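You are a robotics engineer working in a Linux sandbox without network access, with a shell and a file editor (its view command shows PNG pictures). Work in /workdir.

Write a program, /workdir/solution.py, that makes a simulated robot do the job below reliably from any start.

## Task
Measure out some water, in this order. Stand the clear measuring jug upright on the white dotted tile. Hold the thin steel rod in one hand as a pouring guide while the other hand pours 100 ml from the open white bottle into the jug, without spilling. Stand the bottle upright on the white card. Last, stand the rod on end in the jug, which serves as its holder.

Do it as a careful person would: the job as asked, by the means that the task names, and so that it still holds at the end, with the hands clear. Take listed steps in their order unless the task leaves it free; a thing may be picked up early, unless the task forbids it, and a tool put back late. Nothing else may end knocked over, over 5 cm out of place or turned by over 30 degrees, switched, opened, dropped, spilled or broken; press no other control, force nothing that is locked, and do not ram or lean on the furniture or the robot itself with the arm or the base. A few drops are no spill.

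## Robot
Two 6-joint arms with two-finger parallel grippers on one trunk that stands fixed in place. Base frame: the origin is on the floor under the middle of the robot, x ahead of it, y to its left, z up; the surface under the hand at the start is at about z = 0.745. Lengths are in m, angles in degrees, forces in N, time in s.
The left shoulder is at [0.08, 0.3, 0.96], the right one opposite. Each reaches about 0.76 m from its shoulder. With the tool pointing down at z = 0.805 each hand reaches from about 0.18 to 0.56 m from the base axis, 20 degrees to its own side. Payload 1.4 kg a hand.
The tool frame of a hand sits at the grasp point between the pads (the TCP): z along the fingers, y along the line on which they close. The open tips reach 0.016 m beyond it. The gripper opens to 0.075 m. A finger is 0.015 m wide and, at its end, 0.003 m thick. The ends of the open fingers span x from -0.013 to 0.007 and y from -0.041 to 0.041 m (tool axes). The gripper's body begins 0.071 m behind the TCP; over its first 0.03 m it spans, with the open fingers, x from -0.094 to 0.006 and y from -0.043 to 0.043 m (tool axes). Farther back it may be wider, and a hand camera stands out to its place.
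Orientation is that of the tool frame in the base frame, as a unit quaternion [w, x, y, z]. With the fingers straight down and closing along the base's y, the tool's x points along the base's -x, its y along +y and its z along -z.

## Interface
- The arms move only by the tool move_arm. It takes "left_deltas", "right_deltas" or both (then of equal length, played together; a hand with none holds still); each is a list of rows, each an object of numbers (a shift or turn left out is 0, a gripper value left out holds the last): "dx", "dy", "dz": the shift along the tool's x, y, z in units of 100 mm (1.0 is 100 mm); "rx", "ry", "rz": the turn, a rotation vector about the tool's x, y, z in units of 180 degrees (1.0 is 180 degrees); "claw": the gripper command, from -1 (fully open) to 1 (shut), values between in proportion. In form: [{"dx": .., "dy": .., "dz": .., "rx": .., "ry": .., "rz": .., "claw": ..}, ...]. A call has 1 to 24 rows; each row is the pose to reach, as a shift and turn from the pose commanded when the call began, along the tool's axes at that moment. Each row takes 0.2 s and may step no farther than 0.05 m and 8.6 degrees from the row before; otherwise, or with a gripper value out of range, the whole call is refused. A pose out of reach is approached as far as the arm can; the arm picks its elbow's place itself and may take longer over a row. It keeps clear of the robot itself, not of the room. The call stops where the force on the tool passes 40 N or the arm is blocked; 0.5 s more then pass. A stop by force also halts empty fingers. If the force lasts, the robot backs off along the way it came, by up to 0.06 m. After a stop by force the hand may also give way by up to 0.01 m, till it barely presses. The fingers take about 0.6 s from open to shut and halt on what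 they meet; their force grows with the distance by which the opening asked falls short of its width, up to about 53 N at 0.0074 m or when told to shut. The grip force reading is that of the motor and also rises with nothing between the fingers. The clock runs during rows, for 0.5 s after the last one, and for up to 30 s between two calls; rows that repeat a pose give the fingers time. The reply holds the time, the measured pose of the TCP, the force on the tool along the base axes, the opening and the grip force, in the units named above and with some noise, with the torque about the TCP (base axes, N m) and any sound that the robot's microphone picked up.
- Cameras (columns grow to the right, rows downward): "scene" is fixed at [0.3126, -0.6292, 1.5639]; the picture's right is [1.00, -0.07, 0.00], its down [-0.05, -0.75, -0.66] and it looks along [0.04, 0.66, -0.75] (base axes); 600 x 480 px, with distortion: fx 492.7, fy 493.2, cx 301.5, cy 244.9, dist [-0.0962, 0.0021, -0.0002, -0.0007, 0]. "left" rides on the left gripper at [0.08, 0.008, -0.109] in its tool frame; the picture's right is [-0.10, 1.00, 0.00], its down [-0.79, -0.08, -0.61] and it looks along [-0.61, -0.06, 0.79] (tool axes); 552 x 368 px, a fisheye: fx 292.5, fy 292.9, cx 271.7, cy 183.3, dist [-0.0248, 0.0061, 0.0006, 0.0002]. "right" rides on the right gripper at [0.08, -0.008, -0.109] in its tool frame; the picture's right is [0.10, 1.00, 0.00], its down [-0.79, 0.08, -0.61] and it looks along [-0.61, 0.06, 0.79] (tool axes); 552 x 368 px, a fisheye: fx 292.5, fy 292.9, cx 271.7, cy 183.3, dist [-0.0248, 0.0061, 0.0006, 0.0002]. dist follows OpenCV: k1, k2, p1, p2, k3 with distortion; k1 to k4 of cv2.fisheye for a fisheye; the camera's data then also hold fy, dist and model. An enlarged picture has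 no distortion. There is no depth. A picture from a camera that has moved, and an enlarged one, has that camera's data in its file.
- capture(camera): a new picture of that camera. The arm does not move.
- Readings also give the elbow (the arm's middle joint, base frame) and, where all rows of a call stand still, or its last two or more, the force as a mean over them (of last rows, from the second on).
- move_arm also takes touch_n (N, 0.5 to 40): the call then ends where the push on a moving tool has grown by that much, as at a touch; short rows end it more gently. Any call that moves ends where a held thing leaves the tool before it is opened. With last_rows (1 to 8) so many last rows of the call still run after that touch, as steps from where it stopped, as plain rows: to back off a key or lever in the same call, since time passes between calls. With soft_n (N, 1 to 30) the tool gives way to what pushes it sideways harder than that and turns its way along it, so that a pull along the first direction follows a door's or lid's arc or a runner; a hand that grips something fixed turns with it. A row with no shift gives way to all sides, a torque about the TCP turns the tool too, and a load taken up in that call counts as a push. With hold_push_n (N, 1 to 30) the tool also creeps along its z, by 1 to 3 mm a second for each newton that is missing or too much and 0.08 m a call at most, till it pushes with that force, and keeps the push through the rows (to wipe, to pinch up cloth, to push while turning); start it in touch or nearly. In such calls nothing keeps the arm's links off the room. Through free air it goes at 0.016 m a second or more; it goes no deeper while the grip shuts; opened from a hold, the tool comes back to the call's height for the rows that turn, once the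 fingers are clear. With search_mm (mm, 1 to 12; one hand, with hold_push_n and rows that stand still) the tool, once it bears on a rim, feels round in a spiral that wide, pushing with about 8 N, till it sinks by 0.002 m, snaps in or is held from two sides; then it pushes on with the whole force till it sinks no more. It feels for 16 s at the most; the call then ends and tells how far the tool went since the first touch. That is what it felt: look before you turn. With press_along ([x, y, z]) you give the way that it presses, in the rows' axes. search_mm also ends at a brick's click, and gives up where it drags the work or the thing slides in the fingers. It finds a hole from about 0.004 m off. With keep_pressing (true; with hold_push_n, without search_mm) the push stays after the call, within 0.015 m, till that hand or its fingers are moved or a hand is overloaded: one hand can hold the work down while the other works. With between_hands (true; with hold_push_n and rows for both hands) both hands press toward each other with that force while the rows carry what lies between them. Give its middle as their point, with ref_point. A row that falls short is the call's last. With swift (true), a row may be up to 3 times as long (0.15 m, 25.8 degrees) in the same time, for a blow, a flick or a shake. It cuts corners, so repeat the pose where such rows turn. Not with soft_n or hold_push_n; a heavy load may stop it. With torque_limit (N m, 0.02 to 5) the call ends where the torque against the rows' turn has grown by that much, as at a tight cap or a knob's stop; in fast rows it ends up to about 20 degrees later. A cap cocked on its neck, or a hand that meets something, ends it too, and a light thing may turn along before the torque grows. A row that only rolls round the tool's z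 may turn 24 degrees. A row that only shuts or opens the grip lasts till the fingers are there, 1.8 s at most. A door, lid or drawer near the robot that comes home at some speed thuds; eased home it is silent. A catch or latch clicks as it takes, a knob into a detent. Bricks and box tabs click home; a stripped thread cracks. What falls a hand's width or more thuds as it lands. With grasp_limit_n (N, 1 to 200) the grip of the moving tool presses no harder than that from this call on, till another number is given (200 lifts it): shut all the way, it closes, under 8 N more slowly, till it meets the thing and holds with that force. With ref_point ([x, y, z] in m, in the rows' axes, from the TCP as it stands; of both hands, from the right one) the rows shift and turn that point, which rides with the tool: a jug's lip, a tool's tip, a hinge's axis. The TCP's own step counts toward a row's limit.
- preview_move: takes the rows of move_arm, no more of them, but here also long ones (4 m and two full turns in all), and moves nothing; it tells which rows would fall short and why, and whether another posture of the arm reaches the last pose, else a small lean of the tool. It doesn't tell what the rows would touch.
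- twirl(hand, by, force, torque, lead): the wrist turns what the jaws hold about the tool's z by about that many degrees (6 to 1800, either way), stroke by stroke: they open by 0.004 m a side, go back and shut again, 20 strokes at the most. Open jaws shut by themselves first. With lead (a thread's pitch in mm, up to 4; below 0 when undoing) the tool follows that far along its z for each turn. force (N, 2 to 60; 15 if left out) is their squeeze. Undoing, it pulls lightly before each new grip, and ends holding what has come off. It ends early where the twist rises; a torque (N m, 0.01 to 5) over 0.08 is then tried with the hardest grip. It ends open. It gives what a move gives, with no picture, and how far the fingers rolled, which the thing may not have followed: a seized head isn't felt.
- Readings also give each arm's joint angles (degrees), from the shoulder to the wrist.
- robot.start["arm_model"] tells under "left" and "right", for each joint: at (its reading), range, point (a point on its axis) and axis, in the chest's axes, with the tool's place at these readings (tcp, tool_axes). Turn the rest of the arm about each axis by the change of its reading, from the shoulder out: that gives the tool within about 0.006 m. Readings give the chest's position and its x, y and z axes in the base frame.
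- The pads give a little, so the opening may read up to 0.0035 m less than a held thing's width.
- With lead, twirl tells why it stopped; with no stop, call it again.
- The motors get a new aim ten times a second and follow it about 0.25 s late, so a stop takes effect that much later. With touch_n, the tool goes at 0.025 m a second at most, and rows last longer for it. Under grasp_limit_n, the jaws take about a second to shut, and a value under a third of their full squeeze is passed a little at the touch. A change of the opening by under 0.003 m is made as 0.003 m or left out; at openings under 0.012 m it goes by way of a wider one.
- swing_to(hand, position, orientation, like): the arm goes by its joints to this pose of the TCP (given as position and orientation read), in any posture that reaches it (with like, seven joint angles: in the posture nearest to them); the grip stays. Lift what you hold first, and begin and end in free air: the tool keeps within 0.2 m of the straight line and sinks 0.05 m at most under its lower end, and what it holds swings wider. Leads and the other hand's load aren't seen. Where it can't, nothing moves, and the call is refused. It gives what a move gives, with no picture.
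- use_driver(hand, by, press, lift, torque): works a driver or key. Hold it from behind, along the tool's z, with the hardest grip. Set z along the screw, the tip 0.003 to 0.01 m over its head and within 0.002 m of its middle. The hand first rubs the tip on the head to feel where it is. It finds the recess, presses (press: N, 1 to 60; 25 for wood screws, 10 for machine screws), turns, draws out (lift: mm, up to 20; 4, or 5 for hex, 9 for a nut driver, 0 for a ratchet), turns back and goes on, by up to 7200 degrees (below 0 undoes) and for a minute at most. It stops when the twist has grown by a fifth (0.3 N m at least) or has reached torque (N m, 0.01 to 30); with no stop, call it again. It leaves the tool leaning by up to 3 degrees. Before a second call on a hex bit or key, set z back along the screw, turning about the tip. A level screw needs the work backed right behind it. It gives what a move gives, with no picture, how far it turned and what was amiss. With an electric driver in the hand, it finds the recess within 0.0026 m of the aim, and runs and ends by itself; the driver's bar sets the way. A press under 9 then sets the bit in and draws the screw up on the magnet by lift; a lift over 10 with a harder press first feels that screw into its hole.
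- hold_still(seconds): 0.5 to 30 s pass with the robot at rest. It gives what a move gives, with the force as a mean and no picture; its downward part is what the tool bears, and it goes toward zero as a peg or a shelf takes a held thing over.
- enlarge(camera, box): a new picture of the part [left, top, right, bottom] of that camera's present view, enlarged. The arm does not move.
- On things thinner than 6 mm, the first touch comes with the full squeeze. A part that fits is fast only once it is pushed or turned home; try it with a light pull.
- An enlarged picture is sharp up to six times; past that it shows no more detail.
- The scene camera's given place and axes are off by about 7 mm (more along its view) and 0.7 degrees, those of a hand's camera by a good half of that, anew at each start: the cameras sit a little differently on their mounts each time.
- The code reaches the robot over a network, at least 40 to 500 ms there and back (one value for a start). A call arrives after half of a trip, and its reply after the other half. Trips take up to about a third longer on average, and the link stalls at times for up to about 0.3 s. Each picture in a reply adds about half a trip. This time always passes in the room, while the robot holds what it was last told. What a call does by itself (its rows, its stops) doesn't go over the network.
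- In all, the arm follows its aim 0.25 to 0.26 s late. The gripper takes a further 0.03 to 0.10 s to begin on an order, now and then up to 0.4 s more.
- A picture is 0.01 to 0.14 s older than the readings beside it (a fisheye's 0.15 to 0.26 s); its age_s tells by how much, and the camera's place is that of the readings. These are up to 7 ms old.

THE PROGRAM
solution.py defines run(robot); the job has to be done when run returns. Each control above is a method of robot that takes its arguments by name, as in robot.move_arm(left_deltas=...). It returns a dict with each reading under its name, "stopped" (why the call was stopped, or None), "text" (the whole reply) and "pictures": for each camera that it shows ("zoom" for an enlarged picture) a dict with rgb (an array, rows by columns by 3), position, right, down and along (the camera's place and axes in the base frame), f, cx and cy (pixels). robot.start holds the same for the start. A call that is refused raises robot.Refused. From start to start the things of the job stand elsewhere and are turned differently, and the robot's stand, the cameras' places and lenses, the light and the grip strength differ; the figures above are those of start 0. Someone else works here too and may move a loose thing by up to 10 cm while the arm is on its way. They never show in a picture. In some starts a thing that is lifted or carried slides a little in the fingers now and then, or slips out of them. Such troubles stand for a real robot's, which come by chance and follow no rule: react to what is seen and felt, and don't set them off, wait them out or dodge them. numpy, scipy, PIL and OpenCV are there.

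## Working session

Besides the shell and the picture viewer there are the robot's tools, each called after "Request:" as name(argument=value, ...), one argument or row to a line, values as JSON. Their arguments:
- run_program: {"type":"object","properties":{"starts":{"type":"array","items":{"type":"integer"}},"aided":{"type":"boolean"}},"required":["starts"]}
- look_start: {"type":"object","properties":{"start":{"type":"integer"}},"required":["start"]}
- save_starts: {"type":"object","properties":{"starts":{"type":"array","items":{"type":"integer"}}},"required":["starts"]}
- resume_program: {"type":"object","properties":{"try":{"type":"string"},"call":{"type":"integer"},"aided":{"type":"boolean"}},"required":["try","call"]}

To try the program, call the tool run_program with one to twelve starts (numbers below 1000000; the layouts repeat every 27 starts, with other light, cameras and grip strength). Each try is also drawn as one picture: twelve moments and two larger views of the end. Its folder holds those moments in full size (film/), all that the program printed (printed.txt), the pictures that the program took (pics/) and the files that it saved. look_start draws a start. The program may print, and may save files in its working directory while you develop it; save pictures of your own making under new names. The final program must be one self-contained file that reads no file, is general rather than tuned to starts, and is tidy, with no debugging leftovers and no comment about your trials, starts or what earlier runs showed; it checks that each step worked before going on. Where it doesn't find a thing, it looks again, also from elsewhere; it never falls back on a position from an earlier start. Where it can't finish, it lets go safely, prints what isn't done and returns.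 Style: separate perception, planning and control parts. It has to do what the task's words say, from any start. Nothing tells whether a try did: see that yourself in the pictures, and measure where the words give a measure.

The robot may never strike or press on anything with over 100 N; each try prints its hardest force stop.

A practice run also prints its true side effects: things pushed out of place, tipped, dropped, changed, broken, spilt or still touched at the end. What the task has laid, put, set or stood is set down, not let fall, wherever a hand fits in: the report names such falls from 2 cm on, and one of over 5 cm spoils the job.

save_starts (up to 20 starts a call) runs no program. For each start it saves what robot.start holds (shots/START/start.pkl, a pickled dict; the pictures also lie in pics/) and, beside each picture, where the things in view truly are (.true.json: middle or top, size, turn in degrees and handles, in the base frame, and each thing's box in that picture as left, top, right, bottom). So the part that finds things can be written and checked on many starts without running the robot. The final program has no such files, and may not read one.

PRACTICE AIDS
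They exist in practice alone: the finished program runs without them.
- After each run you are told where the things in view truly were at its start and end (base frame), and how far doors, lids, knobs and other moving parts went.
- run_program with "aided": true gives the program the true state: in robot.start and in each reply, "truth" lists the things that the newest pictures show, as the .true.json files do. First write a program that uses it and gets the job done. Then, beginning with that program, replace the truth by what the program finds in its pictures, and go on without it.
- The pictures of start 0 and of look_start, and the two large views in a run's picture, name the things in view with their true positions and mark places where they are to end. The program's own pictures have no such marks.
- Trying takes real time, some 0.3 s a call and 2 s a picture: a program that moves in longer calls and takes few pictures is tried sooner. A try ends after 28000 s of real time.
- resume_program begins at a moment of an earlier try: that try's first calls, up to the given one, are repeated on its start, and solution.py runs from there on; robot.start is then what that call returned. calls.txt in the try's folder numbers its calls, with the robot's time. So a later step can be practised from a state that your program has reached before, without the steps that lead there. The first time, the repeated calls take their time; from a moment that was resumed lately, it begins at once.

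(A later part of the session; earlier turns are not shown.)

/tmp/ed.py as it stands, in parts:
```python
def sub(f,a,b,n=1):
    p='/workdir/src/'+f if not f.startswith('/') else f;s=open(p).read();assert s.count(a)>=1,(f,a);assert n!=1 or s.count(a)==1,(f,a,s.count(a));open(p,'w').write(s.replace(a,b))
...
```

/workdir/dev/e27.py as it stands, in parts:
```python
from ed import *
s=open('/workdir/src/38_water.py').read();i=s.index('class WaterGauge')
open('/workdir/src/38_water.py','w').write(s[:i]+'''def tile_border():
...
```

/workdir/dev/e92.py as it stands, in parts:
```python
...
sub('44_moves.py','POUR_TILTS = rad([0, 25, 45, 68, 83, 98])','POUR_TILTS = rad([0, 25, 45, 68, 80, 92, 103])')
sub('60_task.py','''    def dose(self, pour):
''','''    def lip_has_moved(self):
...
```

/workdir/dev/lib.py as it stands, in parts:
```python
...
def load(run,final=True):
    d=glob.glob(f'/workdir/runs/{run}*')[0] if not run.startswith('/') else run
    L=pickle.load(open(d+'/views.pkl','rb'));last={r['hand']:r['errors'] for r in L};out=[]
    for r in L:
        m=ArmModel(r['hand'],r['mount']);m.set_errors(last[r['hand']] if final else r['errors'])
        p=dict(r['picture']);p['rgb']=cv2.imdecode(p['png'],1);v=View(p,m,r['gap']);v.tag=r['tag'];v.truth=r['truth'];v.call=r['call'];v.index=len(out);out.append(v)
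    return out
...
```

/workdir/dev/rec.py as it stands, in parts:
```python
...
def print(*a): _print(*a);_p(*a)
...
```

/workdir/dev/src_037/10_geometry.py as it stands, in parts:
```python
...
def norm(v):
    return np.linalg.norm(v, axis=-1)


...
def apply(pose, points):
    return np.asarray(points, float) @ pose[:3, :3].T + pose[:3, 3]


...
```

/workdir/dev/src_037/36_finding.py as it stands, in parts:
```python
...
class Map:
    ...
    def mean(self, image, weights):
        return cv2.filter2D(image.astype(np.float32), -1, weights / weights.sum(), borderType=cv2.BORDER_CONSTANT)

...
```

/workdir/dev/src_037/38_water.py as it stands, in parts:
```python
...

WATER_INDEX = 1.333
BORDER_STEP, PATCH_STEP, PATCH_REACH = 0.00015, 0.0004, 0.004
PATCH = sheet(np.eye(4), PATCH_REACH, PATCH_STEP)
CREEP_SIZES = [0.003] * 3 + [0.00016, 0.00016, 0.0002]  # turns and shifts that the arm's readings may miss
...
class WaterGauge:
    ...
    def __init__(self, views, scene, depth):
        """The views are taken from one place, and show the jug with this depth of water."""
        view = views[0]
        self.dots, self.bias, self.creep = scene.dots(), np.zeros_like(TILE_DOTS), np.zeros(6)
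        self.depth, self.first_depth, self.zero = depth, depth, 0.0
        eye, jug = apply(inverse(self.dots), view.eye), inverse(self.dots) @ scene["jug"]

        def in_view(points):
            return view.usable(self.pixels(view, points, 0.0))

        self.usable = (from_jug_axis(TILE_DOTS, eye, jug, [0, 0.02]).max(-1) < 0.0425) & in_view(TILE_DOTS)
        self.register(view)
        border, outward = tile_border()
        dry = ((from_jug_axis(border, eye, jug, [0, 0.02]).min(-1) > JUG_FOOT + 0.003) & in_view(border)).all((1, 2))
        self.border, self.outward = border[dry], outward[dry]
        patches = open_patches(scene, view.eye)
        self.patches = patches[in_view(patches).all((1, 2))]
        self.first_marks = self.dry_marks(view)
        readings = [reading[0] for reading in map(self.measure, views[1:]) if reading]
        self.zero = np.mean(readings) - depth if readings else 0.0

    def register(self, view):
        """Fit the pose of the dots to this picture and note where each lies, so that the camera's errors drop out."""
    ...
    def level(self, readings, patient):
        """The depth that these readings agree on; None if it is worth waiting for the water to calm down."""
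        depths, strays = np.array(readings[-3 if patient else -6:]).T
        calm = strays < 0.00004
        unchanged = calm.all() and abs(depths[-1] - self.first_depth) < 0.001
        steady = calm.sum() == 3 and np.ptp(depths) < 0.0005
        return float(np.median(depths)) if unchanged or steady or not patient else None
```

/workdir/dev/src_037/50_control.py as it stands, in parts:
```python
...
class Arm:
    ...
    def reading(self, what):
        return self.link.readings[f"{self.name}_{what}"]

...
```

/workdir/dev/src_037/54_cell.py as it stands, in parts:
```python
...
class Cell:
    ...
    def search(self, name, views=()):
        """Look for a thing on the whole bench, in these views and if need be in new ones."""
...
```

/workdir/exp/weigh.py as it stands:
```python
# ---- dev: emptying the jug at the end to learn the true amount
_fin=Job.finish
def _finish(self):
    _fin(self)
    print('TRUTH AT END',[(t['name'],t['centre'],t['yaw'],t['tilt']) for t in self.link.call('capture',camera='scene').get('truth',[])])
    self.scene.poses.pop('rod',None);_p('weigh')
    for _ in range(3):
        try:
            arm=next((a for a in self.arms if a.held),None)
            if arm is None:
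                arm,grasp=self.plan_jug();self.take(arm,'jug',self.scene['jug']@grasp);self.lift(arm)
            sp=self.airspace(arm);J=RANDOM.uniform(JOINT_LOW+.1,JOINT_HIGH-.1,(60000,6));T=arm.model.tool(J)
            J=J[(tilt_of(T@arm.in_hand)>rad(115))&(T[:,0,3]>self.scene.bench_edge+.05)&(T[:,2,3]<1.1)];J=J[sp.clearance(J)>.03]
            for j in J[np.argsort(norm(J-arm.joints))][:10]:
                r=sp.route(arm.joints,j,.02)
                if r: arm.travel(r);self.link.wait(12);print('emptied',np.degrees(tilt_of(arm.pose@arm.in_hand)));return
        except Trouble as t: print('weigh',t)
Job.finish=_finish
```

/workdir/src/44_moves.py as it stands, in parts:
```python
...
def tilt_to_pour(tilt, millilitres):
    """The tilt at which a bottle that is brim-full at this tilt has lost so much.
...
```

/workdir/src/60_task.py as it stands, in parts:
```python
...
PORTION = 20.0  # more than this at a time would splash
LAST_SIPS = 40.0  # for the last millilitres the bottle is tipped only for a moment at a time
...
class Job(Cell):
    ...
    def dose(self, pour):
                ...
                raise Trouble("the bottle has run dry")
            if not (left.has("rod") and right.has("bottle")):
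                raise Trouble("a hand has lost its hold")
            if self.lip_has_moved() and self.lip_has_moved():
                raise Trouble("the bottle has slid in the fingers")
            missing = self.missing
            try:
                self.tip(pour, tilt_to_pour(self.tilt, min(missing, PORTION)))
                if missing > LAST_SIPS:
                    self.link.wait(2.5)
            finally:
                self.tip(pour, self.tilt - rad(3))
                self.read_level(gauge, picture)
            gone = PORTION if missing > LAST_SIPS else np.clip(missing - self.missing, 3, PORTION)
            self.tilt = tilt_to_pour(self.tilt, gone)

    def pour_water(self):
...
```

```bash
cd /workdir/dev && cat ed.py && cat > q90.py <<'E'
from ed import sub
sub('38_water.py','''        readings = [reading[0] for reading in map(self.measure, views[1:]) if reading]
        self.zero = np.mean(readings) - depth if readings else 0.0
''','''        readings = [reading[0] for reading in map(self.measure, views[1:]) if reading]
        self.zero = np.mean(readings) - depth if readings else 0.0
        self.zeros = [self.zero] * 2
''')
sub('38_water.py','''        return float(np.median(depths)) if unchanged or steady or not patient else None
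''','''        return float(np.median(depths)) if unchanged or steady or not patient else None

    def without_drift(self, depth):
        """Till water comes in whole portions, a slight change of the level is the gauge's own and moves its zero."""
        if abs(depth - self.first_depth) > 0.0006:
            return depth
        self.zeros.append(self.zero + depth - self.first_depth)
        self.zero = np.median(self.zeros[-3:])
        return self.first_depth
''')
sub('60_task.py','''            gone = PORTION if missing > LAST_SIPS else np.clip(missing - self.missing, 3, PORTION)
            self.tilt = tilt_to_pour(self.tilt, gone)
''','''            if missing > LAST_SIPS:
                self.depth, gone = gauge.without_drift(self.depth), PORTION
            else:
                gone = np.clip(missing - self.missing, 3, PORTION)
            self.tilt = tilt_to_pour(self.tilt, gone)
''')
E
python q90.py; cd ..; grep -n "def tilt_to_pour" -A14 src/*.py; grep -h "level" runs/0[2-3]*/log.txt | wc -l
```

```text
def sub(f,a,b,n=1):
    p='/workdir/src/'+f if not f.startswith('/') else f;s=open(p).read();assert s.count(a)>=1,(f,a);assert n!=1 or s.count(a)==1,(f,a,s.count(a));open(p,'w').write(s.replace(a,b))
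def between(f,a,b,new):
    p='/workdir/src/'+f if not f.startswith('/') else f;s=open(p).read();i=s.index(a);j=s.index(b,i);open(p,'w').write(s[:i]+new+s[j:])
src/44_moves.py:291:def tilt_to_pour(tilt, millilitres):
src/44_moves.py-292-    """The tilt at which a bottle that is brim-full at this tilt has lost so much.
src/44_moves.py-293-
src/44_moves.py-294-    Past the tilt of the greatest loss per degree, that loss is kept: the bottle may have swung back in the grip.
src/44_moves.py-295-    """
src/44_moves.py-296-    tilts = np.linspace(rad(30), POUR_TILTS[-1], 200)
src/44_moves.py-297-    lost = np.r_[0, np.cumsum(np.maximum.accumulate(-np.diff(bottle_holds(tilts))))]
src/44_moves.py-298-    return float(np.interp(np.interp(tilt, tilts, lost) + millilitres, lost, tilts))
src/44_moves.py-299-
src/44_moves.py-300-
1540
```

```bash
cd /workdir && python - <<'E'
import glob,re,numpy as np
# replay the logged readings: how large are the dry steps, and how large the first wet ones?
dry=[];first=[];second=[];onset=[]
for f in sorted(glob.glob('runs/0[23]*/log.txt')):
    segs=[];
    for l in open(f):
        if 'gauge usable' in l: segs.append([])
        m=re.search(r'level tilt ([\d.]+) (-?[\d.]+) ml',l)
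        if m and segs: segs[-1].append((float(m[1]),float(m[2])))
    if not segs or len(segs[0])<8: continue
    v=np.array([x[1] for x in segs[0]]);k=np.argmax(v>9)
    if not (v>9).any() or k<4: continue
    z=[0,0]
    for x in v[:k-1]:
        dry.append(x-np.median(z[-3:]));z.append(x)
    first.append(v[k-1]-np.median(z[-3:]));second.append(v[k]-v[k-1]);onset.append(segs[0][k][0])
print(len(first),'dry |dev| pct',np.percentile(np.abs(dry),[50,90,99,100]).round(1))
print('one before >9 ml',np.sort(first).round(1))
print('step',np.sort(second).round(0))
print('onset tilt',np.sort(onset).round(0))
E
```

```text
58 dry |dev| pct [0.5 1.4 4.3 8. ]
one before >9 ml [-1.6 -1.4 -1.3 -1.3 -1.  -0.7 -0.5 -0.5 -0.4 -0.4 -0.4 -0.4 -0.3 -0.2
 -0.2 -0.1 -0.1 -0.1 -0.1 -0.1 -0.1  0.   0.   0.1  0.1  0.1  0.1  0.1
  0.1  0.1  0.2  0.3  0.3  0.4  0.5  0.6  0.6  0.6  0.6  0.7  0.7  0.7
  0.7  0.8  0.9  1.1  1.2  1.2  1.4  1.6  1.7  1.8  1.9  1.9  5.6  8.2
  9.2 12. ]
step [ 8.  9.  9. 10. 10. 11. 11. 12. 14. 14. 14. 14. 15. 15. 15. 15. 16. 16.
 16. 16. 16. 16. 16. 16. 16. 16. 17. 17. 17. 17. 17. 19. 20. 20. 20. 21.
 21. 21. 21. 21. 21. 22. 22. 22. 22. 23. 23. 23. 24. 24. 26. 26. 28. 28.
 28. 29. 35. 35.]
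onset tilt [81. 81. 81. 81. 81. 82. 82. 82. 82. 82. 82. 82. 82. 82. 82. 82. 82. 82.
 82. 82. 83. 83. 83. 83. 83. 83. 83. 83. 83. 83. 83. 84. 84. 84. 84. 84.
 84. 84. 84. 84. 85. 85. 85. 85. 85. 85. 85. 85. 85. 86. 86. 86. 87. 87.
 87. 87. 88. 90.]
```

```bash
cd /workdir/dev && cat > q91.py <<'E'
from ed import sub
sub('38_water.py','''WATER_INDEX = 1.333
''','''WATER_INDEX = 1.333
DRIFT = 0.001  # the gauge may wander by this much, whereas the least portion of water raises the level more
''')
sub('38_water.py','abs(depths[-1] - self.first_depth) < 0.001','abs(depths[-1] - self.first_depth) < DRIFT')
sub('38_water.py','abs(depth - self.first_depth) > 0.0006','abs(depth - self.first_depth) > DRIFT')
sub('38_water.py','''"""Till water comes in whole portions, a slight change of the level is the gauge's own and moves its zero."""''','''"""Till the first portion of water has come, count a slight change of the level toward the gauge's zero."""''')
E
python q91.py; cd ..; ./mk.sh exp/weigh.py; python -c "import solution"; grep -n "def without_drift" -A8 solution.py
```

```text
1137:    def without_drift(self, depth):
1138-        """Till the first portion of water has come, count a slight change of the level toward the gauge's zero."""
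1139-        if abs(depth - self.first_depth) > DRIFT:
1140-            return depth
1141-        self.zeros.append(self.zero + depth - self.first_depth)
1142-        self.zero = np.median(self.zeros[-3:])
1143-        return self.first_depth
1144-
1145-
```

Request:
run_program(
  starts=[235,222,224,226,228,233,236,238],
  aided=true,
)

```text
start 235: the program ran to its end; ended at 1484 s after 826 calls; force stops 0; side effects: jug tipped; spilled 30 ml or g; jug is still touched; something was spilt; picture: runs/040_start235/film.png
truly, at the start (base frame, m): measuring jug middle [0.576, 0.16, 0.817], turned 47.0 degrees; calibration tile middle [0.336, 0.039, 0.753], turned -101.0 degrees; extension bar middle [0.345, 0.227, 0.754], turned 108.0 degrees; water bottle middle [0.41, -0.242, 0.839], turned -98.0 degrees; index card middle [0.519, -0.206, 0.746], turned 3.0 degrees; bottle cap middle [0.58, 0.32, 0.753], turned 0.0 degrees
truly, at the end (base frame, m): measuring jug middle [0.554, -0.328, 0.92], turned -43.0 degrees; calibration tile middle [0.336, 0.039, 0.753], turned -101.0 degrees; extension bar middle [0.537, -0.325, 0.89], turned 120.0 degrees; water bottle middle [0.52, -0.206, 0.841], turned -53.0 degrees; index card middle [0.52, -0.205, 0.746], turned 3.0 degrees
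truly, parts that move: right wall cupboard door turns from 0 (shut) to 108 (open) degrees: 0 at the start, 0 to 0 on the way, 0 at the end
Trouble in standing the jug on the tile: the jug does not stand in the middle of the tile.
Trouble in pouring the water along the rod: move_arm: stopped in row 13 (left hand): the held thing left the tool; the commanded pose is now the measured one.
The jug holds about 98 ml.
TRUTH AT END [('measuring jug', [0.346, 0.044, 0.833], 13.0, 0), ('calibration tile', [0.336, 0.039, 0.753], -101.0, 0), ('extension bar', [0.322, 0.075, 0.839], 107.0, 106), ('water bottle', [0.52, -0.206, 0.841], -53.0, 0), ('index card', [0.52, -0.205, 0.746], 3.0, 0), ('bottle cap', [0.58, 0.32, 0.753], 0.0, 0)]
emptied 111.9444097456578
real time 2928 cpu 185 calls 825 pictures 327 MB 555

start 222: the program ran to its end; ended at 1084 s after 639 calls; force stops 0; side effects: jug tipped; spilled 96 ml or g; jug is still touched; something was spilt; picture: runs/040_start222/film.png
truly, at the start (base frame, m): measuring jug middle [0.55, 0.135, 0.817], turned -111.0 degrees; calibration tile middle [0.452, -0.06, 0.753], turned 7.0 degrees; extension bar middle [0.41, 0.32, 0.754], turned 113.0 degrees; water bottle middle [0.436, -0.221, 0.839], turned 175.0 degrees; index card middle [0.642, -0.145, 0.746], turned 33.0 degrees; bottle cap middle [0.63, 0.32, 0.753], turned 0.0 degrees
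truly, at the end (base frame, m): measuring jug middle [0.397, 0.274, 0.912], turned 174.0 degrees; calibration tile middle [0.452, -0.06, 0.753], turned 7.0 degrees; extension bar middle [0.333, 0.118, 0.751], turned -98.0 degrees; water bottle middle [0.643, -0.145, 0.841], turned -123.0 degrees; index card middle [0.642, -0.142, 0.746], turned 34.0 degrees; bottle cap middle [0.63, 0.32, 0.753], turned 0.0 degrees
truly, parts that move: right wall cupboard door turns from 0 (shut) to 108 (open) degrees: 0 at the start, 0 to 0 on the way, 0 at the end
Trouble in standing the jug on the tile: the jug has slid in the fingers.
Trouble in standing the rod in the jug: the rod is not to be seen in the jug.
The jug holds about 99 ml.
TRUTH AT END [('measuring jug', [0.44, -0.061, 0.833], 174.0, 0), ('calibration tile', [0.452, -0.06, 0.753], 7.0, 0), ('extension bar', [0.423, -0.064, 0.84], 175.0, 77), ('water bottle', [0.643, -0.145, 0.841], -123.0, 0), ('index card', [0.642, -0.142, 0.746], 34.0, 0), ('bottle cap', [0.63, 0.32, 0.753], 0.0, 0)]
emptied 112.839014138199
real time 2035 cpu 135 calls 639 pictures 245 MB 526

start 224: the program ran to its end; ended at 1033 s after 605 calls; force stops 0; side effects: jug tipped; spilled 100 ml or g; jug is still touched; something was spilt; picture: runs/040_start224/film.png
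truly, at the start (base frame, m): measuring jug middle [0.68, 0.06, 0.817], turned 169.0 degrees; calibration tile middle [0.472, -0.094, 0.753], turned -154.0 degrees; extension bar middle [0.469, 0.243, 0.754], turned 145.0 degrees; water bottle middle [0.511, -0.276, 0.839], turned -1.0 degrees; index card middle [0.755, -0.203, 0.746], turned 10.0 degrees; bottle cap middle [0.73, 0.27, 0.753], turned 0.0 degrees
truly, at the end (base frame, m): measuring jug middle [0.7, -0.153, 0.965], turned 73.0 degrees; calibration tile middle [0.472, -0.094, 0.753], turned -153.0 degrees; extension bar middle [0.507, -0.182, 0.754], turned 175.0 degrees; water bottle middle [0.755, -0.201, 0.841], turned 26.0 degrees; index card middle [0.758, -0.2, 0.746], turned 7.0 degrees
truly, parts that move: right wall cupboard door turns from 0 (shut) to 108 (open) degrees: 0 at the start, 0 to 0 on the way, 0 at the end
Trouble in standing the rod in the jug: the rod is not to be seen in the jug.
The jug holds about 99 ml.
TRUTH AT END [('measuring jug', [0.466, -0.091, 0.833], 175.0, 0), ('calibration tile', [0.472, -0.094, 0.753], -153.0, 0), ('extension bar', [0.461, -0.079, 0.839], 139.0, 71), ('water bottle', [0.755, -0.201, 0.841], 26.0, 0), ('index card', [0.758, -0.2, 0.746], 7.0, 0)]
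emptied 111.20012739518296
real time 2033 cpu 122 calls 605 pictures 230 MB 526

start 226: the program ran to its end; ended at 1041 s after 544 calls; force stops 0; side effects: jug tipped; spilled 99 ml or g; extension bar is still touched; jug is still touched; something was spilt; picture: runs/040_start226/film.png
truly, at the start (base frame, m): measuring jug middle [0.64, 0.188, 0.817], turned 10.0 degrees; calibration tile middle [0.393, 0.014, 0.753], turned 84.0 degrees; extension bar middle [0.407, 0.192, 0.754], turned -24.0 degrees; water bottle middle [0.37, -0.176, 0.839], turned 40.0 degrees; index card middle [0.595, -0.074, 0.746], turned -6.0 degrees; bottle cap middle [0.63, 0.37, 0.753], turned 0.0 degrees
truly, at the end (base frame, m): measuring jug middle [0.569, -0.265, 1.003], turned -134.0 degrees; calibration tile middle [0.393, 0.014, 0.753], turned 84.0 degrees; extension bar middle [0.554, -0.237, 1.037], turned 132.0 degrees; water bottle middle [0.597, -0.073, 0.841], turned 71.0 degrees; index card middle [0.595, -0.073, 0.746], turned -6.0 degrees
The jug holds about 99 ml.
TRUTH AT END [('measuring jug', [0.409, 0.015, 0.833], 10.0, 0), ('calibration tile', [0.393, 0.014, 0.753], 84.0, 0), ('extension bar', [0.394, 0.039, 0.839], 100.0, 76), ('water bottle', [0.597, -0.073, 0.841], 71.0, 0), ('index card', [0.595, -0.073, 0.746], -6.0, 0), ('bottle cap', [0.63, 0.37, 0.753], 0.0, 0)]
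emptied 122.96442303037449
real time 2028 cpu 125 calls 544 pictures 201 MB 501

start 228: the program ran to its end; ended at 1228 s after 583 calls; force stops 0; side effects: jug tipped; spilled 98 ml or g; jug is still touched; something was spilt; picture: runs/040_start228/film.png
truly, at the start (base frame, m): measuring jug middle [0.563, 0.079, 0.817], turned 95.0 degrees; calibration tile middle [0.378, -0.001, 0.753], turned -94.0 degrees; extension bar middle [0.333, 0.185, 0.754], turned -180.0 degrees; water bottle middle [0.286, -0.25, 0.839], turned 37.0 degrees; index card middle [0.483, -0.192, 0.746], turned -49.0 degrees; bottle cap middle [0.58, 0.27, 0.753], turned 0.0 degrees
truly, at the end (base frame, m): measuring jug middle [0.522, -0.342, 0.982], turned -135.0 degrees; calibration tile middle [0.378, -0.001, 0.753], turned -94.0 degrees; extension bar middle [0.527, -0.238, 0.751], turned -126.0 degrees; water bottle middle [0.475, -0.179, 0.841], turned 28.0 degrees; index card middle [0.482, -0.19, 0.746], turned -50.0 degrees
truly, parts that move: right wall cupboard door turns from 0 (shut) to 108 (open) degrees: 0 at the start, 0 to 0 on the way, 0 at the end
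The jug holds about 100 ml.
TRUTH AT END [('measuring jug', [0.377, 0.011, 0.833], 87.0, 0), ('calibration tile', [0.378, -0.001, 0.753], -94.0, 0), ('extension bar', [0.347, 0.011, 0.84], 148.0, 78), ('water bottle', [0.482, -0.189, 0.841], 32.0, 0), ('index card', [0.484, -0.192, 0.746], -49.0, 0), ('bottle cap', [0.58, 0.27, 0.753], 0.0, 0)]
emptied 113.32595798185278
real time 2242 cpu 120 calls 583 pictures 222 MB 533

start 233: the program ran to its end; ended at 1265 s after 716 calls; force stops 0; side effects: jug tipped; spilled 98 ml or g; extension bar is still touched; jug is still touched; something was spilt; picture: runs/040_start233/film.png
truly, at the start (base frame, m): measuring jug middle [0.631, 0.007, 0.817], turned 166.0 degrees; calibration tile middle [0.418, -0.125, 0.753], turned -36.0 degrees; extension bar middle [0.422, 0.126, 0.754], turned 87.0 degrees; water bottle middle [0.38, -0.28, 0.84], turned -43.0 degrees; index card middle [0.555, -0.164, 0.746], turned 112.0 degrees; bottle cap middle [0.63, 0.27, 0.753], turned 0.0 degrees
truly, at the end (base frame, m): measuring jug middle [0.505, 0.954, 0.934], turned 169.0 degrees; calibration tile middle [0.418, -0.125, 0.753], turned -36.0 degrees; extension bar middle [0.078, 0.186, 0.861], turned 24.0 degrees; water bottle middle [0.553, -0.169, 0.841], turned -3.0 degrees; index card middle [0.557, -0.162, 0.746], turned 112.0 degrees; fire extinguisher middle [0.659, 1.149, 0.759], turned -90.0 degrees
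truly, parts that move: right wall cupboard door turns from 0 (shut) to 108 (open) degrees: 0 at the start, 0 to 0 on the way, 0 at the end; left wall cupboard door turns from 0 (shut) to 108 (open) degrees: 0 at the start, 0 to 0 on the way, 0 at the end
Trouble in standing the jug on the tile: the jug has slid in the fingers.
The jug holds about 99 ml.
TRUTH AT END [('measuring jug', [0.404, -0.127, 0.833], 174.0, 0), ('calibration tile', [0.418, -0.125, 0.753], -36.0, 0), ('extension bar', [0.39, -0.118, 0.84], 141.0, 75), ('water bottle', [0.553, -0.169, 0.841], -3.0, 0), ('index card', [0.557, -0.162, 0.746], 112.0, 0), ('bottle cap', [0.63, 0.27, 0.753], 0.0, 0)]
emptied 112.1720380729685
real time 2589 cpu 157 calls 716 pictures 288 MB 526

start 236: the program ran to its end; ended at 1183 s after 629 calls; force stops 0; side effects: jug tipped; spilled 101 ml or g; jug is still touched; something was spilt; picture: runs/040_start236/film.png
truly, at the start (base frame, m): measuring jug middle [0.521, 0.211, 0.817], turned -119.0 degrees; calibration tile middle [0.345, 0.05, 0.753], turned 14.0 degrees; extension bar middle [0.283, 0.216, 0.754], turned -106.0 degrees; water bottle middle [0.289, -0.167, 0.839], turned -117.0 degrees; index card middle [0.521, -0.034, 0.746], turned 40.0 degrees; bottle cap middle [0.53, 0.37, 0.753], turned 0.0 degrees
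truly, at the end (base frame, m): measuring jug middle [0.49, 0.95, 1.008], turned -175.0 degrees; calibration tile middle [0.345, 0.05, 0.753], turned 14.0 degrees; extension bar middle [0.454, 0.765, 0.752], turned -40.0 degrees; water bottle middle [0.521, -0.034, 0.841], turned -120.0 degrees; index card middle [0.525, -0.032, 0.746], turned 40.0 degrees
truly, parts that move: right wall cupboard door turns from 0 (shut) to 108 (open) degrees: 0 at the start, 0 to 0 on the way, 0 at the end
The jug holds about 99 ml.
TRUTH AT END [('measuring jug', [0.336, 0.043, 0.833], -177.0, 0), ('calibration tile', [0.345, 0.05, 0.753], 14.0, 0), ('extension bar', [0.32, 0.033, 0.84], -167.0, 78), ('water bottle', [0.521, -0.034, 0.841], -120.0, 0), ('index card', [0.525, -0.032, 0.746], 40.0, 0), ('bottle cap', [0.53, 0.37, 0.753], 0.0, 0)]
emptied 117.51106555173652
real time 2327 cpu 160 calls 629 pictures 243 MB 525

start 238: the program ran to its end; ended at 910 s after 537 calls; force stops 0; side effects: jug tipped; spilled 97 ml or g; extension bar is still touched; jug is still touched; something was spilt; picture: runs/040_start238/film.png
truly, at the start (base frame, m): measuring jug middle [0.568, -0.014, 0.817], turned -2.0 degrees; calibration tile middle [0.388, 0.106, 0.753], turned -79.0 degrees; extension bar middle [0.403, 0.274, 0.754], turned 71.0 degrees; water bottle middle [0.317, -0.229, 0.839], turned -28.0 degrees; index card middle [0.494, -0.184, 0.746], turned -16.0 degrees; bottle cap middle [0.58, 0.32, 0.753], turned 0.0 degrees
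truly, at the end (base frame, m): measuring jug middle [0.54, 0.847, 0.924], turned 119.0 degrees; calibration tile middle [0.388, 0.106, 0.753], turned -79.0 degrees; extension bar middle [0.581, 0.813, 0.944], turned -106.0 degrees; water bottle middle [0.496, -0.19, 0.841], turned -13.0 degrees; index card middle [0.495, -0.183, 0.746], turned -16.0 degrees
truly, parts that move: right wall cupboard door turns from 0 (shut) to 108 (open) degrees: 0 at the start, 0 to 0 on the way, 0 at the end
The jug holds about 98 ml.
TRUTH AT END [('measuring jug', [0.409, 0.103, 0.833], 6.0, 0), ('calibration tile', [0.388, 0.106, 0.753], -79.0, 0), ('extension bar', [0.373, 0.118, 0.837], 147.0, 112), ('water bottle', [0.496, -0.19, 0.841], -13.0, 0), ('index card', [0.495, -0.183, 0.746], -16.0, 0), ('bottle cap', [0.58, 0.32, 0.753], 0.0, 0)]
emptied 112.72855187326765
real time 1945 cpu 130 calls 537 pictures 202 MB 508
```

```bash
cd /workdir && grep -vE "   lip|in hand bottle" runs/040_start235/log.txt | sed -n '30,400p' | cut -c1-170 | grep -vE "grip |settle|before firm" | tail -90; ls runs/040_start235 runs/040_start235/film
```

```text
[182 t328 v83] tile [-0.0087  0.0005  0.    ] err [-1.  0.  8.] yaw -100/-101 tilt 0.0/0
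[190 t342 v88] in hand jug 0.21 change [-5.5  1.1  8. ] [-0.  -1.2  5.1] err [ -0.   1. -11.] yaw 3/3 tilt 1.4/2
[207 t376 v94] find jug 6 0.27 err [-0. -3.  1.] yaw -0/13 tilt 0.0/0
[207 t376 v94]   turn err [-0. -0.  1.] yaw 12/13 tilt 0.0/0
[208 t382 v94] == done stand_jug
[214 t389 v98] find rod 4 0.37 err [-4.  0. -2.] yaw 108/108 tilt 91.6/0
[217 t398 v99] find rod 1 0.36 err [-1.  2. -2.] yaw 111/108 tilt 91.6/0
[217 t398 v99] still there rod True
[227 t412 v99]   [stop] move_arm: stopped in row 13 (left hand): the held thing left the tool; the commanded pose is now the measured one [([-12.0, 6.0, 130.0, 37.0, -16.
[227 t412 v99] Trouble in pouring the water along the rod: move_arm: stopped in row 13 (left hand): the held thing left the tool; the commanded pose is now the measured o
[237 t431 v103] find rod 4 0.39 err [2. 1. 1.] yaw 107/105 tilt 91.6/177
[243 t441 v107] find rod 4 0.51 err [-4. -3.  1.] yaw 106/105 tilt 91.6/177
[247 t454 v108] find rod 1 0.33 err [1. 3. 1.] yaw 107/105 tilt 91.6/177
[247 t454 v108] still there rod True
[268 t492 v110]   no route right 33 11 0.035 [0.03  0.036]
[274 t507 v113] in hand rod 0.48 change [-3.6 -0.4  6. ] [-0.2 -3.2  0.1] err [ 1. -1. -0.] yaw 162/161 tilt 42.3/134
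[274 t507 v113] == done take_rod
[277 t513 v115]   no route right 33 11 0.035 [0.045 0.04 ]
[280 t518 v117] find card 4 0.77 err [3. 0. 1.] yaw 4/3 tilt 0.0/0
[287 t531 v121] find bottle 4 0.67 err [3. 1. 0.] yaw 0/-98 tilt 0.0/0
[288 t542 v121]   no route right 33 11 0.035 [0.036 0.013]
[291 t551 v122] find bottle 1 0.51 err [3. 1. 0.] yaw 0/-98 tilt 0.0/0
[291 t551 v122] still there bottle True
[303 t568 v123] == done take_bottle
[303 t568 v123] pour bearing 150 back 0.003 slant 42 bottle 117.0 -0.9
[305 t582 v124] find jug 1 0.32 err [ 1. -5.  1.] yaw -0/13 tilt 0.0/0
[305 t582 v124] still there jug True
[315 t598 v125] == done line_up
[327 t608 v132] gauge usable 31
[333 t624 v134] level tilt 47.0 -0.4 ml ['-0.4/0.011']
[339 t635 v136] level tilt 58.8 0.6 ml ['0.6/0.014']
[345 t646 v138] level tilt 63.9 -0.6 ml ['-0.6/0.013']
[351 t657 v140] level tilt 67.2 -0.9 ml ['-0.9/0.011']
[357 t668 v142] level tilt 69.7 -0.8 ml ['-0.8/0.019']
[363 t679 v144] level tilt 71.6 -0.7 ml ['-0.7/0.015']
[369 t690 v146] level tilt 73.1 1.6 ml ['1.6/0.012']
[375 t700 v148] level tilt 74.3 1.4 ml ['1.4/0.014']
[381 t711 v150] level tilt 75.5 -0.1 ml ['-0.1/0.016']
[387 t721 v152] level tilt 76.6 -1.8 ml ['-1.8/0.014']
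[393 t732 v154] level tilt 77.7 -0.8 ml ['-0.8/0.013']
[399 t742 v156] level tilt 78.8 -0.2 ml ['-0.2/0.017']
[405 t753 v158] level tilt 79.8 1.4 ml ['1.4/0.013']
[411 t764 v160] level tilt 80.9 -0.2 ml ['-0.2/0.014']
[417 t774 v162] level tilt 81.9 0.2 ml ['0.2/0.013']
[439 t812 v172] level tilt 83.0 -0.8 ml ['0.2/0.162', '0.1/0.148', '-1.7/0.128', '-2.4/0.152', '-1.8/0.142', '-1.0/0.129', '-0.7/0.153', '0.8/0.132', '0.5/0.143']
[461 t850 v182] level tilt 84.0 0.0 ml ['-0.7/0.184', '-0.8/0.131', '-1.3/0.128', '-0.4/0.138', '0.5/0.142', '-0.1/0.152', '0.8/0.144', '0.1/0.134', '-0.9/0.137']
[483 t888 v192] level tilt 85.1 -0.9 ml ['-1.4/0.154', '0.0/0.145', '-0.2/0.145', '-0.9/0.151', '-0.5/0.145', '-1.4/0.145', '-0.7/0.155', '-0.9/0.146', '-2.0/0.142']
[505 t926 v202] level tilt 86.1 2.2 ml ['0.8/0.086', '1.5/0.034', '0.3/0.096', '2.7/0.096', '11.2/0.142', '3.5/0.156', '1.5/0.161', '1.7/0.154', '0.2/0.160']
[520 t948 v208] level tilt 87.1 22.1 ml ['22.1/0.016', '21.3/0.020', '22.4/0.017']
[530 t965 v212] level tilt 88.2 41.0 ml ['41.0/0.016', '41.0/0.016', '41.2/0.017']
[540 t983 v216] level tilt 89.2 62.0 ml ['62.0/0.018', '63.0/0.015', '61.8/0.018']
[549 t997 v220] level tilt 90.3 69.2 ml ['69.2/0.020', '68.2/0.015', '69.6/0.017']
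[558 t1011 v224] level tilt 90.6 68.5 ml ['67.6/0.020', '68.5/0.018', '70.0/0.018']
[567 t1026 v228] level tilt 90.8 70.4 ml ['69.4/0.015', '71.5/0.016', '70.4/0.022']
[576 t1040 v232] level tilt 91.0 71.5 ml ['71.1/0.022', '71.5/0.013', '71.9/0.019']
[585 t1054 v236] level tilt 91.1 73.5 ml ['73.8/0.018', '73.5/0.027', '72.0/0.017']
[594 t1068 v240] level tilt 91.3 74.9 ml ['75.2/0.020', '73.9/0.021', '74.9/0.018']
[603 t1083 v244] level tilt 91.4 76.5 ml ['76.5/0.016', '76.5/0.020', '77.2/0.017']
[612 t1097 v248] level tilt 91.6 79.5 ml ['79.5/0.019', '79.9/0.015', '78.6/0.018']
[621 t1111 v252] level tilt 91.7 80.3 ml ['81.6/0.019', '79.7/0.018', '80.3/0.016']
[630 t1126 v256] level tilt 91.9 82.0 ml ['82.0/0.015', '81.3/0.015', '83.1/0.017']
[641 t1141 v261] level tilt 92.1 84.6 ml ['84.4/0.016', '84.6/0.023', '85.2/0.015']
[650 t1156 v265] level tilt 92.2 87.1 ml ['87.7/0.015', '87.1/0.017', '86.0/0.015']
[659 t1170 v269] level tilt 92.4 88.9 ml ['88.8/0.015', '88.9/0.019', '89.4/0.019']
[668 t1184 v273] level tilt 92.5 90.2 ml ['88.7/0.022', '91.5/0.016', '90.2/0.019']
[677 t1199 v277] level tilt 92.7 91.7 ml ['91.9/0.020', '90.8/0.013', '91.7/0.013']
[686 t1213 v281] level tilt 92.8 92.6 ml ['93.8/0.016', '91.3/0.019', '92.6/0.019']
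[695 t1227 v285] level tilt 93.0 94.2 ml ['94.8/0.017', '94.2/0.011', '93.3/0.017']
[704 t1242 v289] level tilt 93.2 97.3 ml ['97.3/0.020', '97.5/0.023', '95.9/0.016']
[713 t1256 v293] level tilt 93.3 95.7 ml ['94.5/0.017', '95.7/0.012', '97.3/0.017']
[722 t1270 v297] level tilt 93.5 98.2 ml ['98.5/0.023', '98.2/0.022', '97.5/0.019']
[722 t1270 v297] == done dose
[747 t1321 v302] find bottle 4 0.58 err [5. 2. 0.] yaw 128/-53 tilt 0.0/0
[754 t1333 v306] find card 4 0.54 err [ 3. -0.  1.] yaw 3/3 tilt 0.0/0
[754 t1333 v306] == done stand_bottle
[764 t1351 v312] find jug 6 0.40 err [ 0. -4.  1.] yaw -0/13 tilt 0.0/0
[764 t1351 v312]   turn err [-0. -0.  1.] yaw 14/13 tilt 0.0/0
[765 t1358 v312] rod rest [11. 11.]
[774 t1374 v317] in hand rod 0.42 change [-0.9  0.4 -3.8] [ 0.1 -0.2 -0. ] err [-0. -3.  1.] yaw 114/112 tilt 10.6/103
[797 t1420 v325] rod in jug 0.33 err [ 0. -2. -0.] yaw 102/107 tilt 14.2/106
[797 t1420 v325] == done stand_rod
[809 t1440 v325] The jug holds about 98 ml.
[810 t1440 v325] TRUTH AT END [('measuring jug', [0.346, 0.044, 0.833], 13.0, 0), ('calibration tile', [0.336, 0.039, 0.753], -101.0, 0), ('extension bar', [0.322, 0.075,
[810 t1440 v325] weigh
[813 t1449 v326] find jug 1 0.28 err [-0. -3.  1.] yaw -0/13 tilt 0.0/0
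[813 t1449 v326] still there jug True
[825 t1484 v326] emptied 111.9444097456578
runs/040_start235:
calls.txt
film
film.png
log.txt
pics
printed.txt
solution.py
views.pkl

runs/040_start235/film:
00_0s.png
01_43s.png
02_100s.png
03_170s.png
04_245s.png
05_385s.png
06_531s.png
07_809s.png
08_948s.png
09_1108s.png
10_1366s.png
11_1484s.png
```

View /workdir/runs/040_start235/film.png

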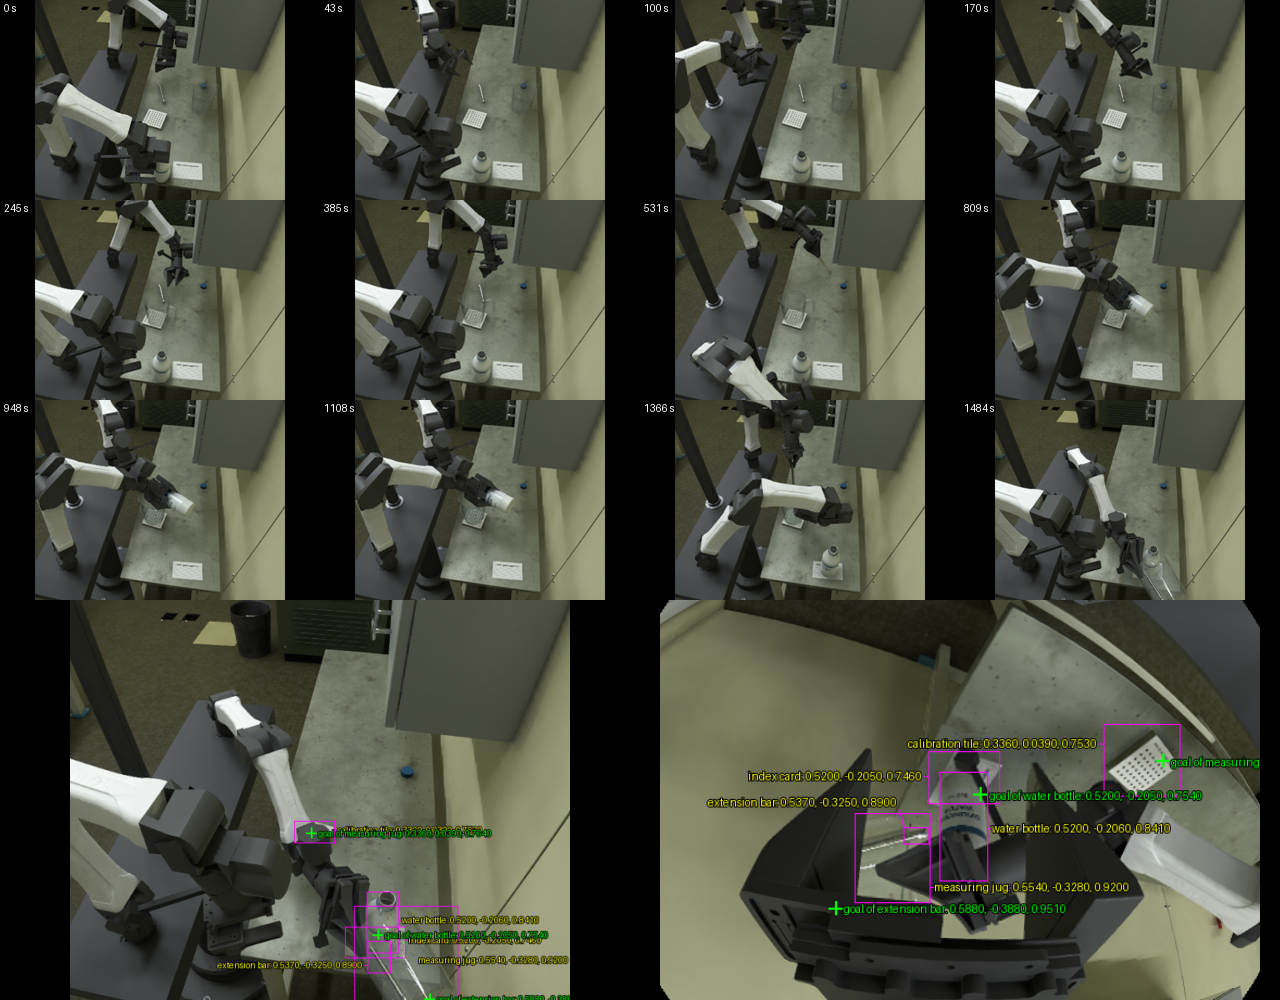

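```bash
cd /workdir/dev && export OMP_NUM_THREADS=1 OPENBLAS_NUM_THREADS=1 && cat > q92.py <<'E'
import pickle,cv2,numpy as np,sys
L=pickle.load(open('/workdir/runs/040_start235/views.pkl','rb'))
ims=[]
for i in (162,172,182,192,202,208,216,297):
    im=cv2.imdecode(L[i]['picture']['png'],1)[:,:,::-1].copy();im=cv2.resize(im,(450,int(450*im.shape[0]/im.shape[1])))
    cv2.putText(im,str(i),(4,16),0,.6,(0,255,255));ims.append(im)
cv2.imwrite('a.png',np.vstack([np.hstack(ims[:4]),np.hstack(ims[4:])]))
E
python q92.py; grep -E "   lip" ../runs/040_start235/log.txt | awk '{printf "%s:%s ", $3, $NF} END {print ""}'; tail -15 ../runs/040_start235/calls.txt | cut -c1-200
```

```text
v123]:5.9 v125]:3.0 v126]:4.0 v133]:0.5 v135]:0.2 v137]:0.1 v139]:0.3 v141]:0.3 v143]:0.2 v145]:0.2 v147]:0.4 v149]:0.8 v151]:0.8 v153]:0.4 v155]:0.6 v157]:0.2 v159]:0.7 v161]:0.8 v163]:0.7 v173]:4.1 v183]:4.2 v193]:4.1 v205]:3.5 v209]:3.4 v213]:3.8 v217]:3.8 v221]:5.1 v225]:6.3 v229]:5.7 v233]:5.6 v237]:5.6 v241]:5.6 v245]:5.9 v249]:3.2 v253]:3.1 v258]:2.9 v262]:3.1 v266]:3.0 v270]:2.7 v274]:3.0 v278]:3.2 v282]:3.1 v286]:3.3 v290]:3.1 v294]:3.2 v298]:3.0 
812 1443.0 s move_arm
813 1448.6 s move_arm
814 1448.8 s capture
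815 1450.7 s move_arm
816 1452.0 s move_arm
817 1453.4 s move_arm
818 1455.5 s move_arm
819 1456.8 s move_arm
820 1458.5 s move_arm
821 1460.7 s move_arm
822 1462.2 s move_arm
823 1463.5 s move_arm
824 1469.5 s move_arm
825 1471.6 s move_arm
826 1484.3 s hold_still
```

View /workdir/dev/a.png

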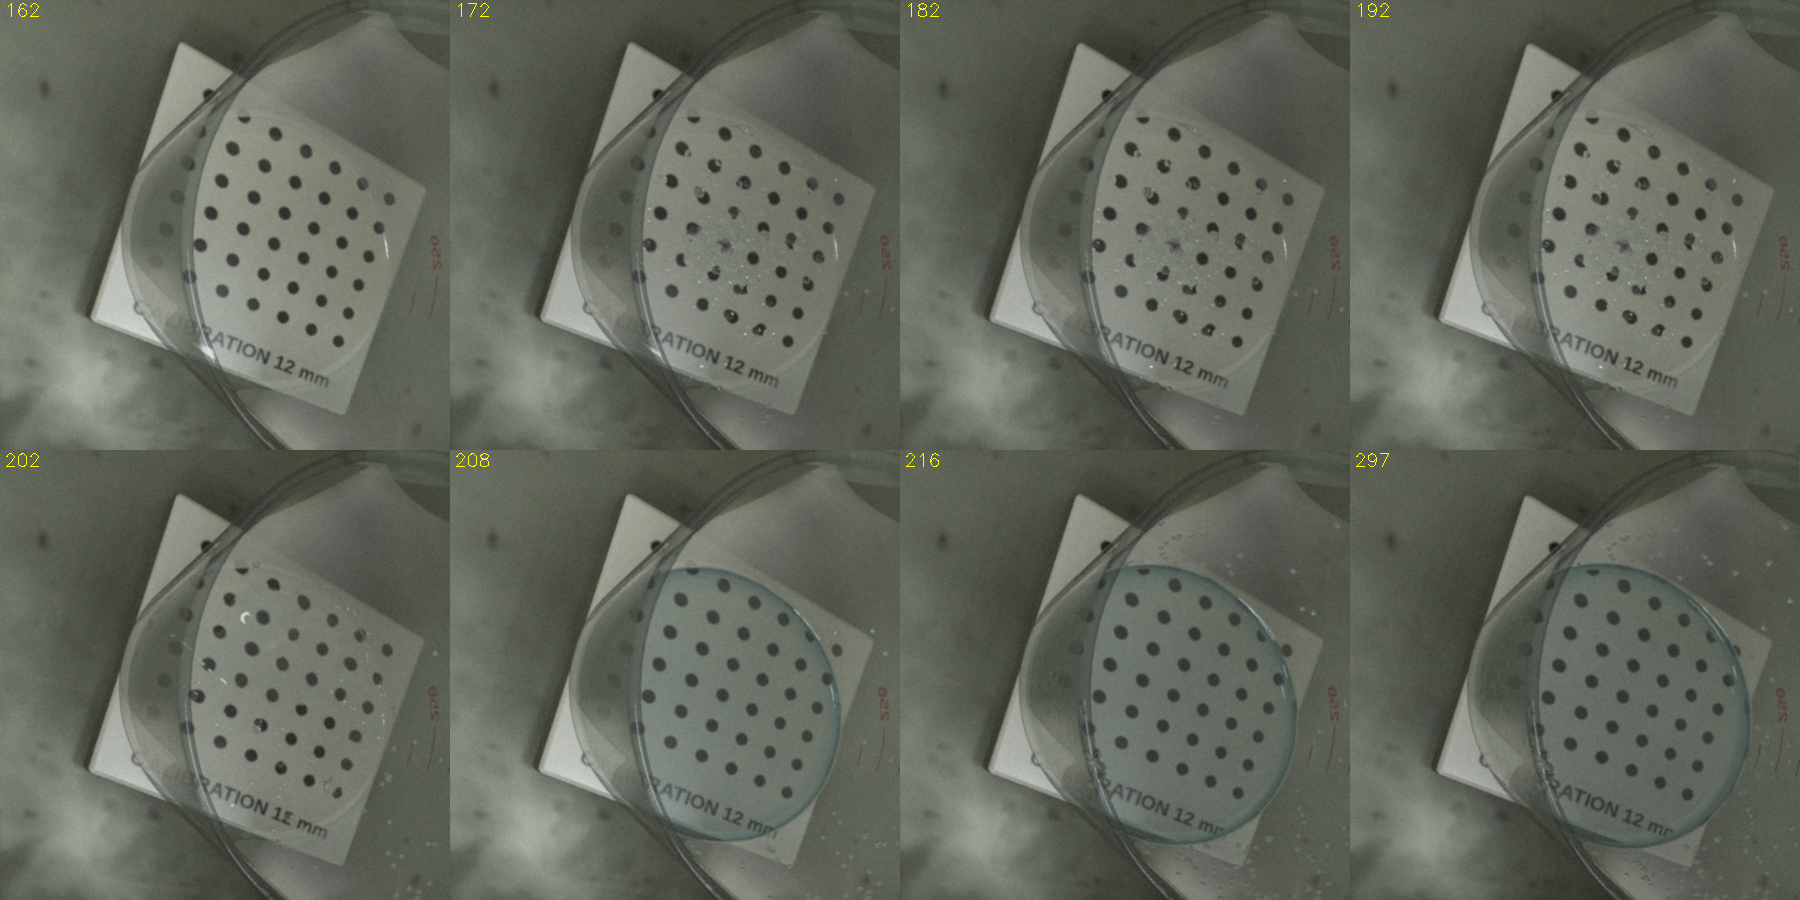

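```bash
cd /workdir && cat > solution.py <<'E'
import numpy as np
from scipy.spatial.transform import Rotation as R
def show(r):
    for t in r.get('truth',[]):
        if t['name'] in('measuring jug','extension bar'): print(t)
def run(robot):
    r=robot.capture(camera='scene');show(r)
    robot.capture(camera='left')
    print(r['left_finger_gap'],r['right_finger_gap'],r['left_position'],r['left_orientation'])
E
```

```text
(no output)
```

Request:
resume_program(
  try="040_start235",
  call=826,
  aided=true,
)

```text
start 235: the program crashed; ended at 1485 s after 2 calls; force stops 0; side effects: jug tipped; spilled 30 ml or g; jug is still touched; something was spilt; picture: runs/041_start235/film.png
truly, at the start (base frame, m): measuring jug middle [0.576, 0.16, 0.817], turned 47.0 degrees; calibration tile middle [0.336, 0.039, 0.753], turned -101.0 degrees; extension bar middle [0.345, 0.227, 0.754], turned 108.0 degrees; water bottle middle [0.41, -0.242, 0.839], turned -98.0 degrees; index card middle [0.519, -0.206, 0.746], turned 3.0 degrees; bottle cap middle [0.58, 0.32, 0.753], turned 0.0 degrees
truly, at the end (base frame, m): measuring jug middle [0.554, -0.328, 0.92], turned -43.0 degrees; calibration tile middle [0.336, 0.039, 0.753], turned -101.0 degrees; extension bar middle [0.537, -0.325, 0.89], turned 120.0 degrees; water bottle middle [0.52, -0.206, 0.841], turned -53.0 degrees; index card middle [0.52, -0.205, 0.746], turned 3.0 degrees
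truly, parts that move: right wall cupboard door turns from 0 (shut) to 108 (open) degrees: 0 at the start, 0 to 0 on the way, 0 at the end
{'name': 'measuring jug', 'centre': [0.554, -0.328, 0.92], 'size': [0.173, 0.12, 0.145], 'yaw': -43.0, 'tilt': 100, 'foot_top_z': [0.819, 1.022], 'handles': [[0.562, -0.332, 0.84]]}
{'name': 'extension bar', 'centre': [0.537, -0.325, 0.89], 'size': [0.15, 0.018, 0.019], 'yaw': 120.0, 'tilt': 50, 'foot_top_z': [0.859, 0.922]}
Traceback (most recent call last):
  File "solution.py", line 9, in run
    print(r['left_finger_gap'],r['right_finger_gap'],r['left_position'],r['left_orientation'])
          ~^^^^^^^^^^^^^^^^^^^
KeyError: 'left_finger_gap'
```

```bash
cd /workdir && cat > solution.py <<'E'
import numpy as np
from scipy.spatial.transform import Rotation as R
def show(r):
    for t in r.get('truth',[]):
        if t['name'] in('measuring jug','water bottle'): print(t)
def run(robot):
    r=robot.hold_still(seconds=.5)
    print(r['left_finger_gap'],r['right_finger_gap'],r['left_position'])
    robot.enlarge(camera='scene',box=[250,220,530,480]);robot.capture(camera='left')
    def rot(r): w,x,y,z=r['left_orientation'];return R.from_quat([x,y,z,w])
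    d=rot(r).inv().apply([0,0,.12])
    r=robot.move_arm(left_deltas=[dict(zip(('dx','dy','dz'),map(float,d*10*k/12))) for k in range(1,13)])
    a=np.cross([-.034,.06,0],[0,0,-1]);a=rot(r).inv().apply(a/np.linalg.norm(a))
    r=robot.move_arm(left_deltas=[dict(zip(('rx','ry','rz'),map(float,a*45/180*k/15))) for k in range(1,16)])
    print(r['text'][:300])
    robot.hold_still(seconds=10)
    show(robot.capture(camera='scene'))
E
```

```text
(no output)
```

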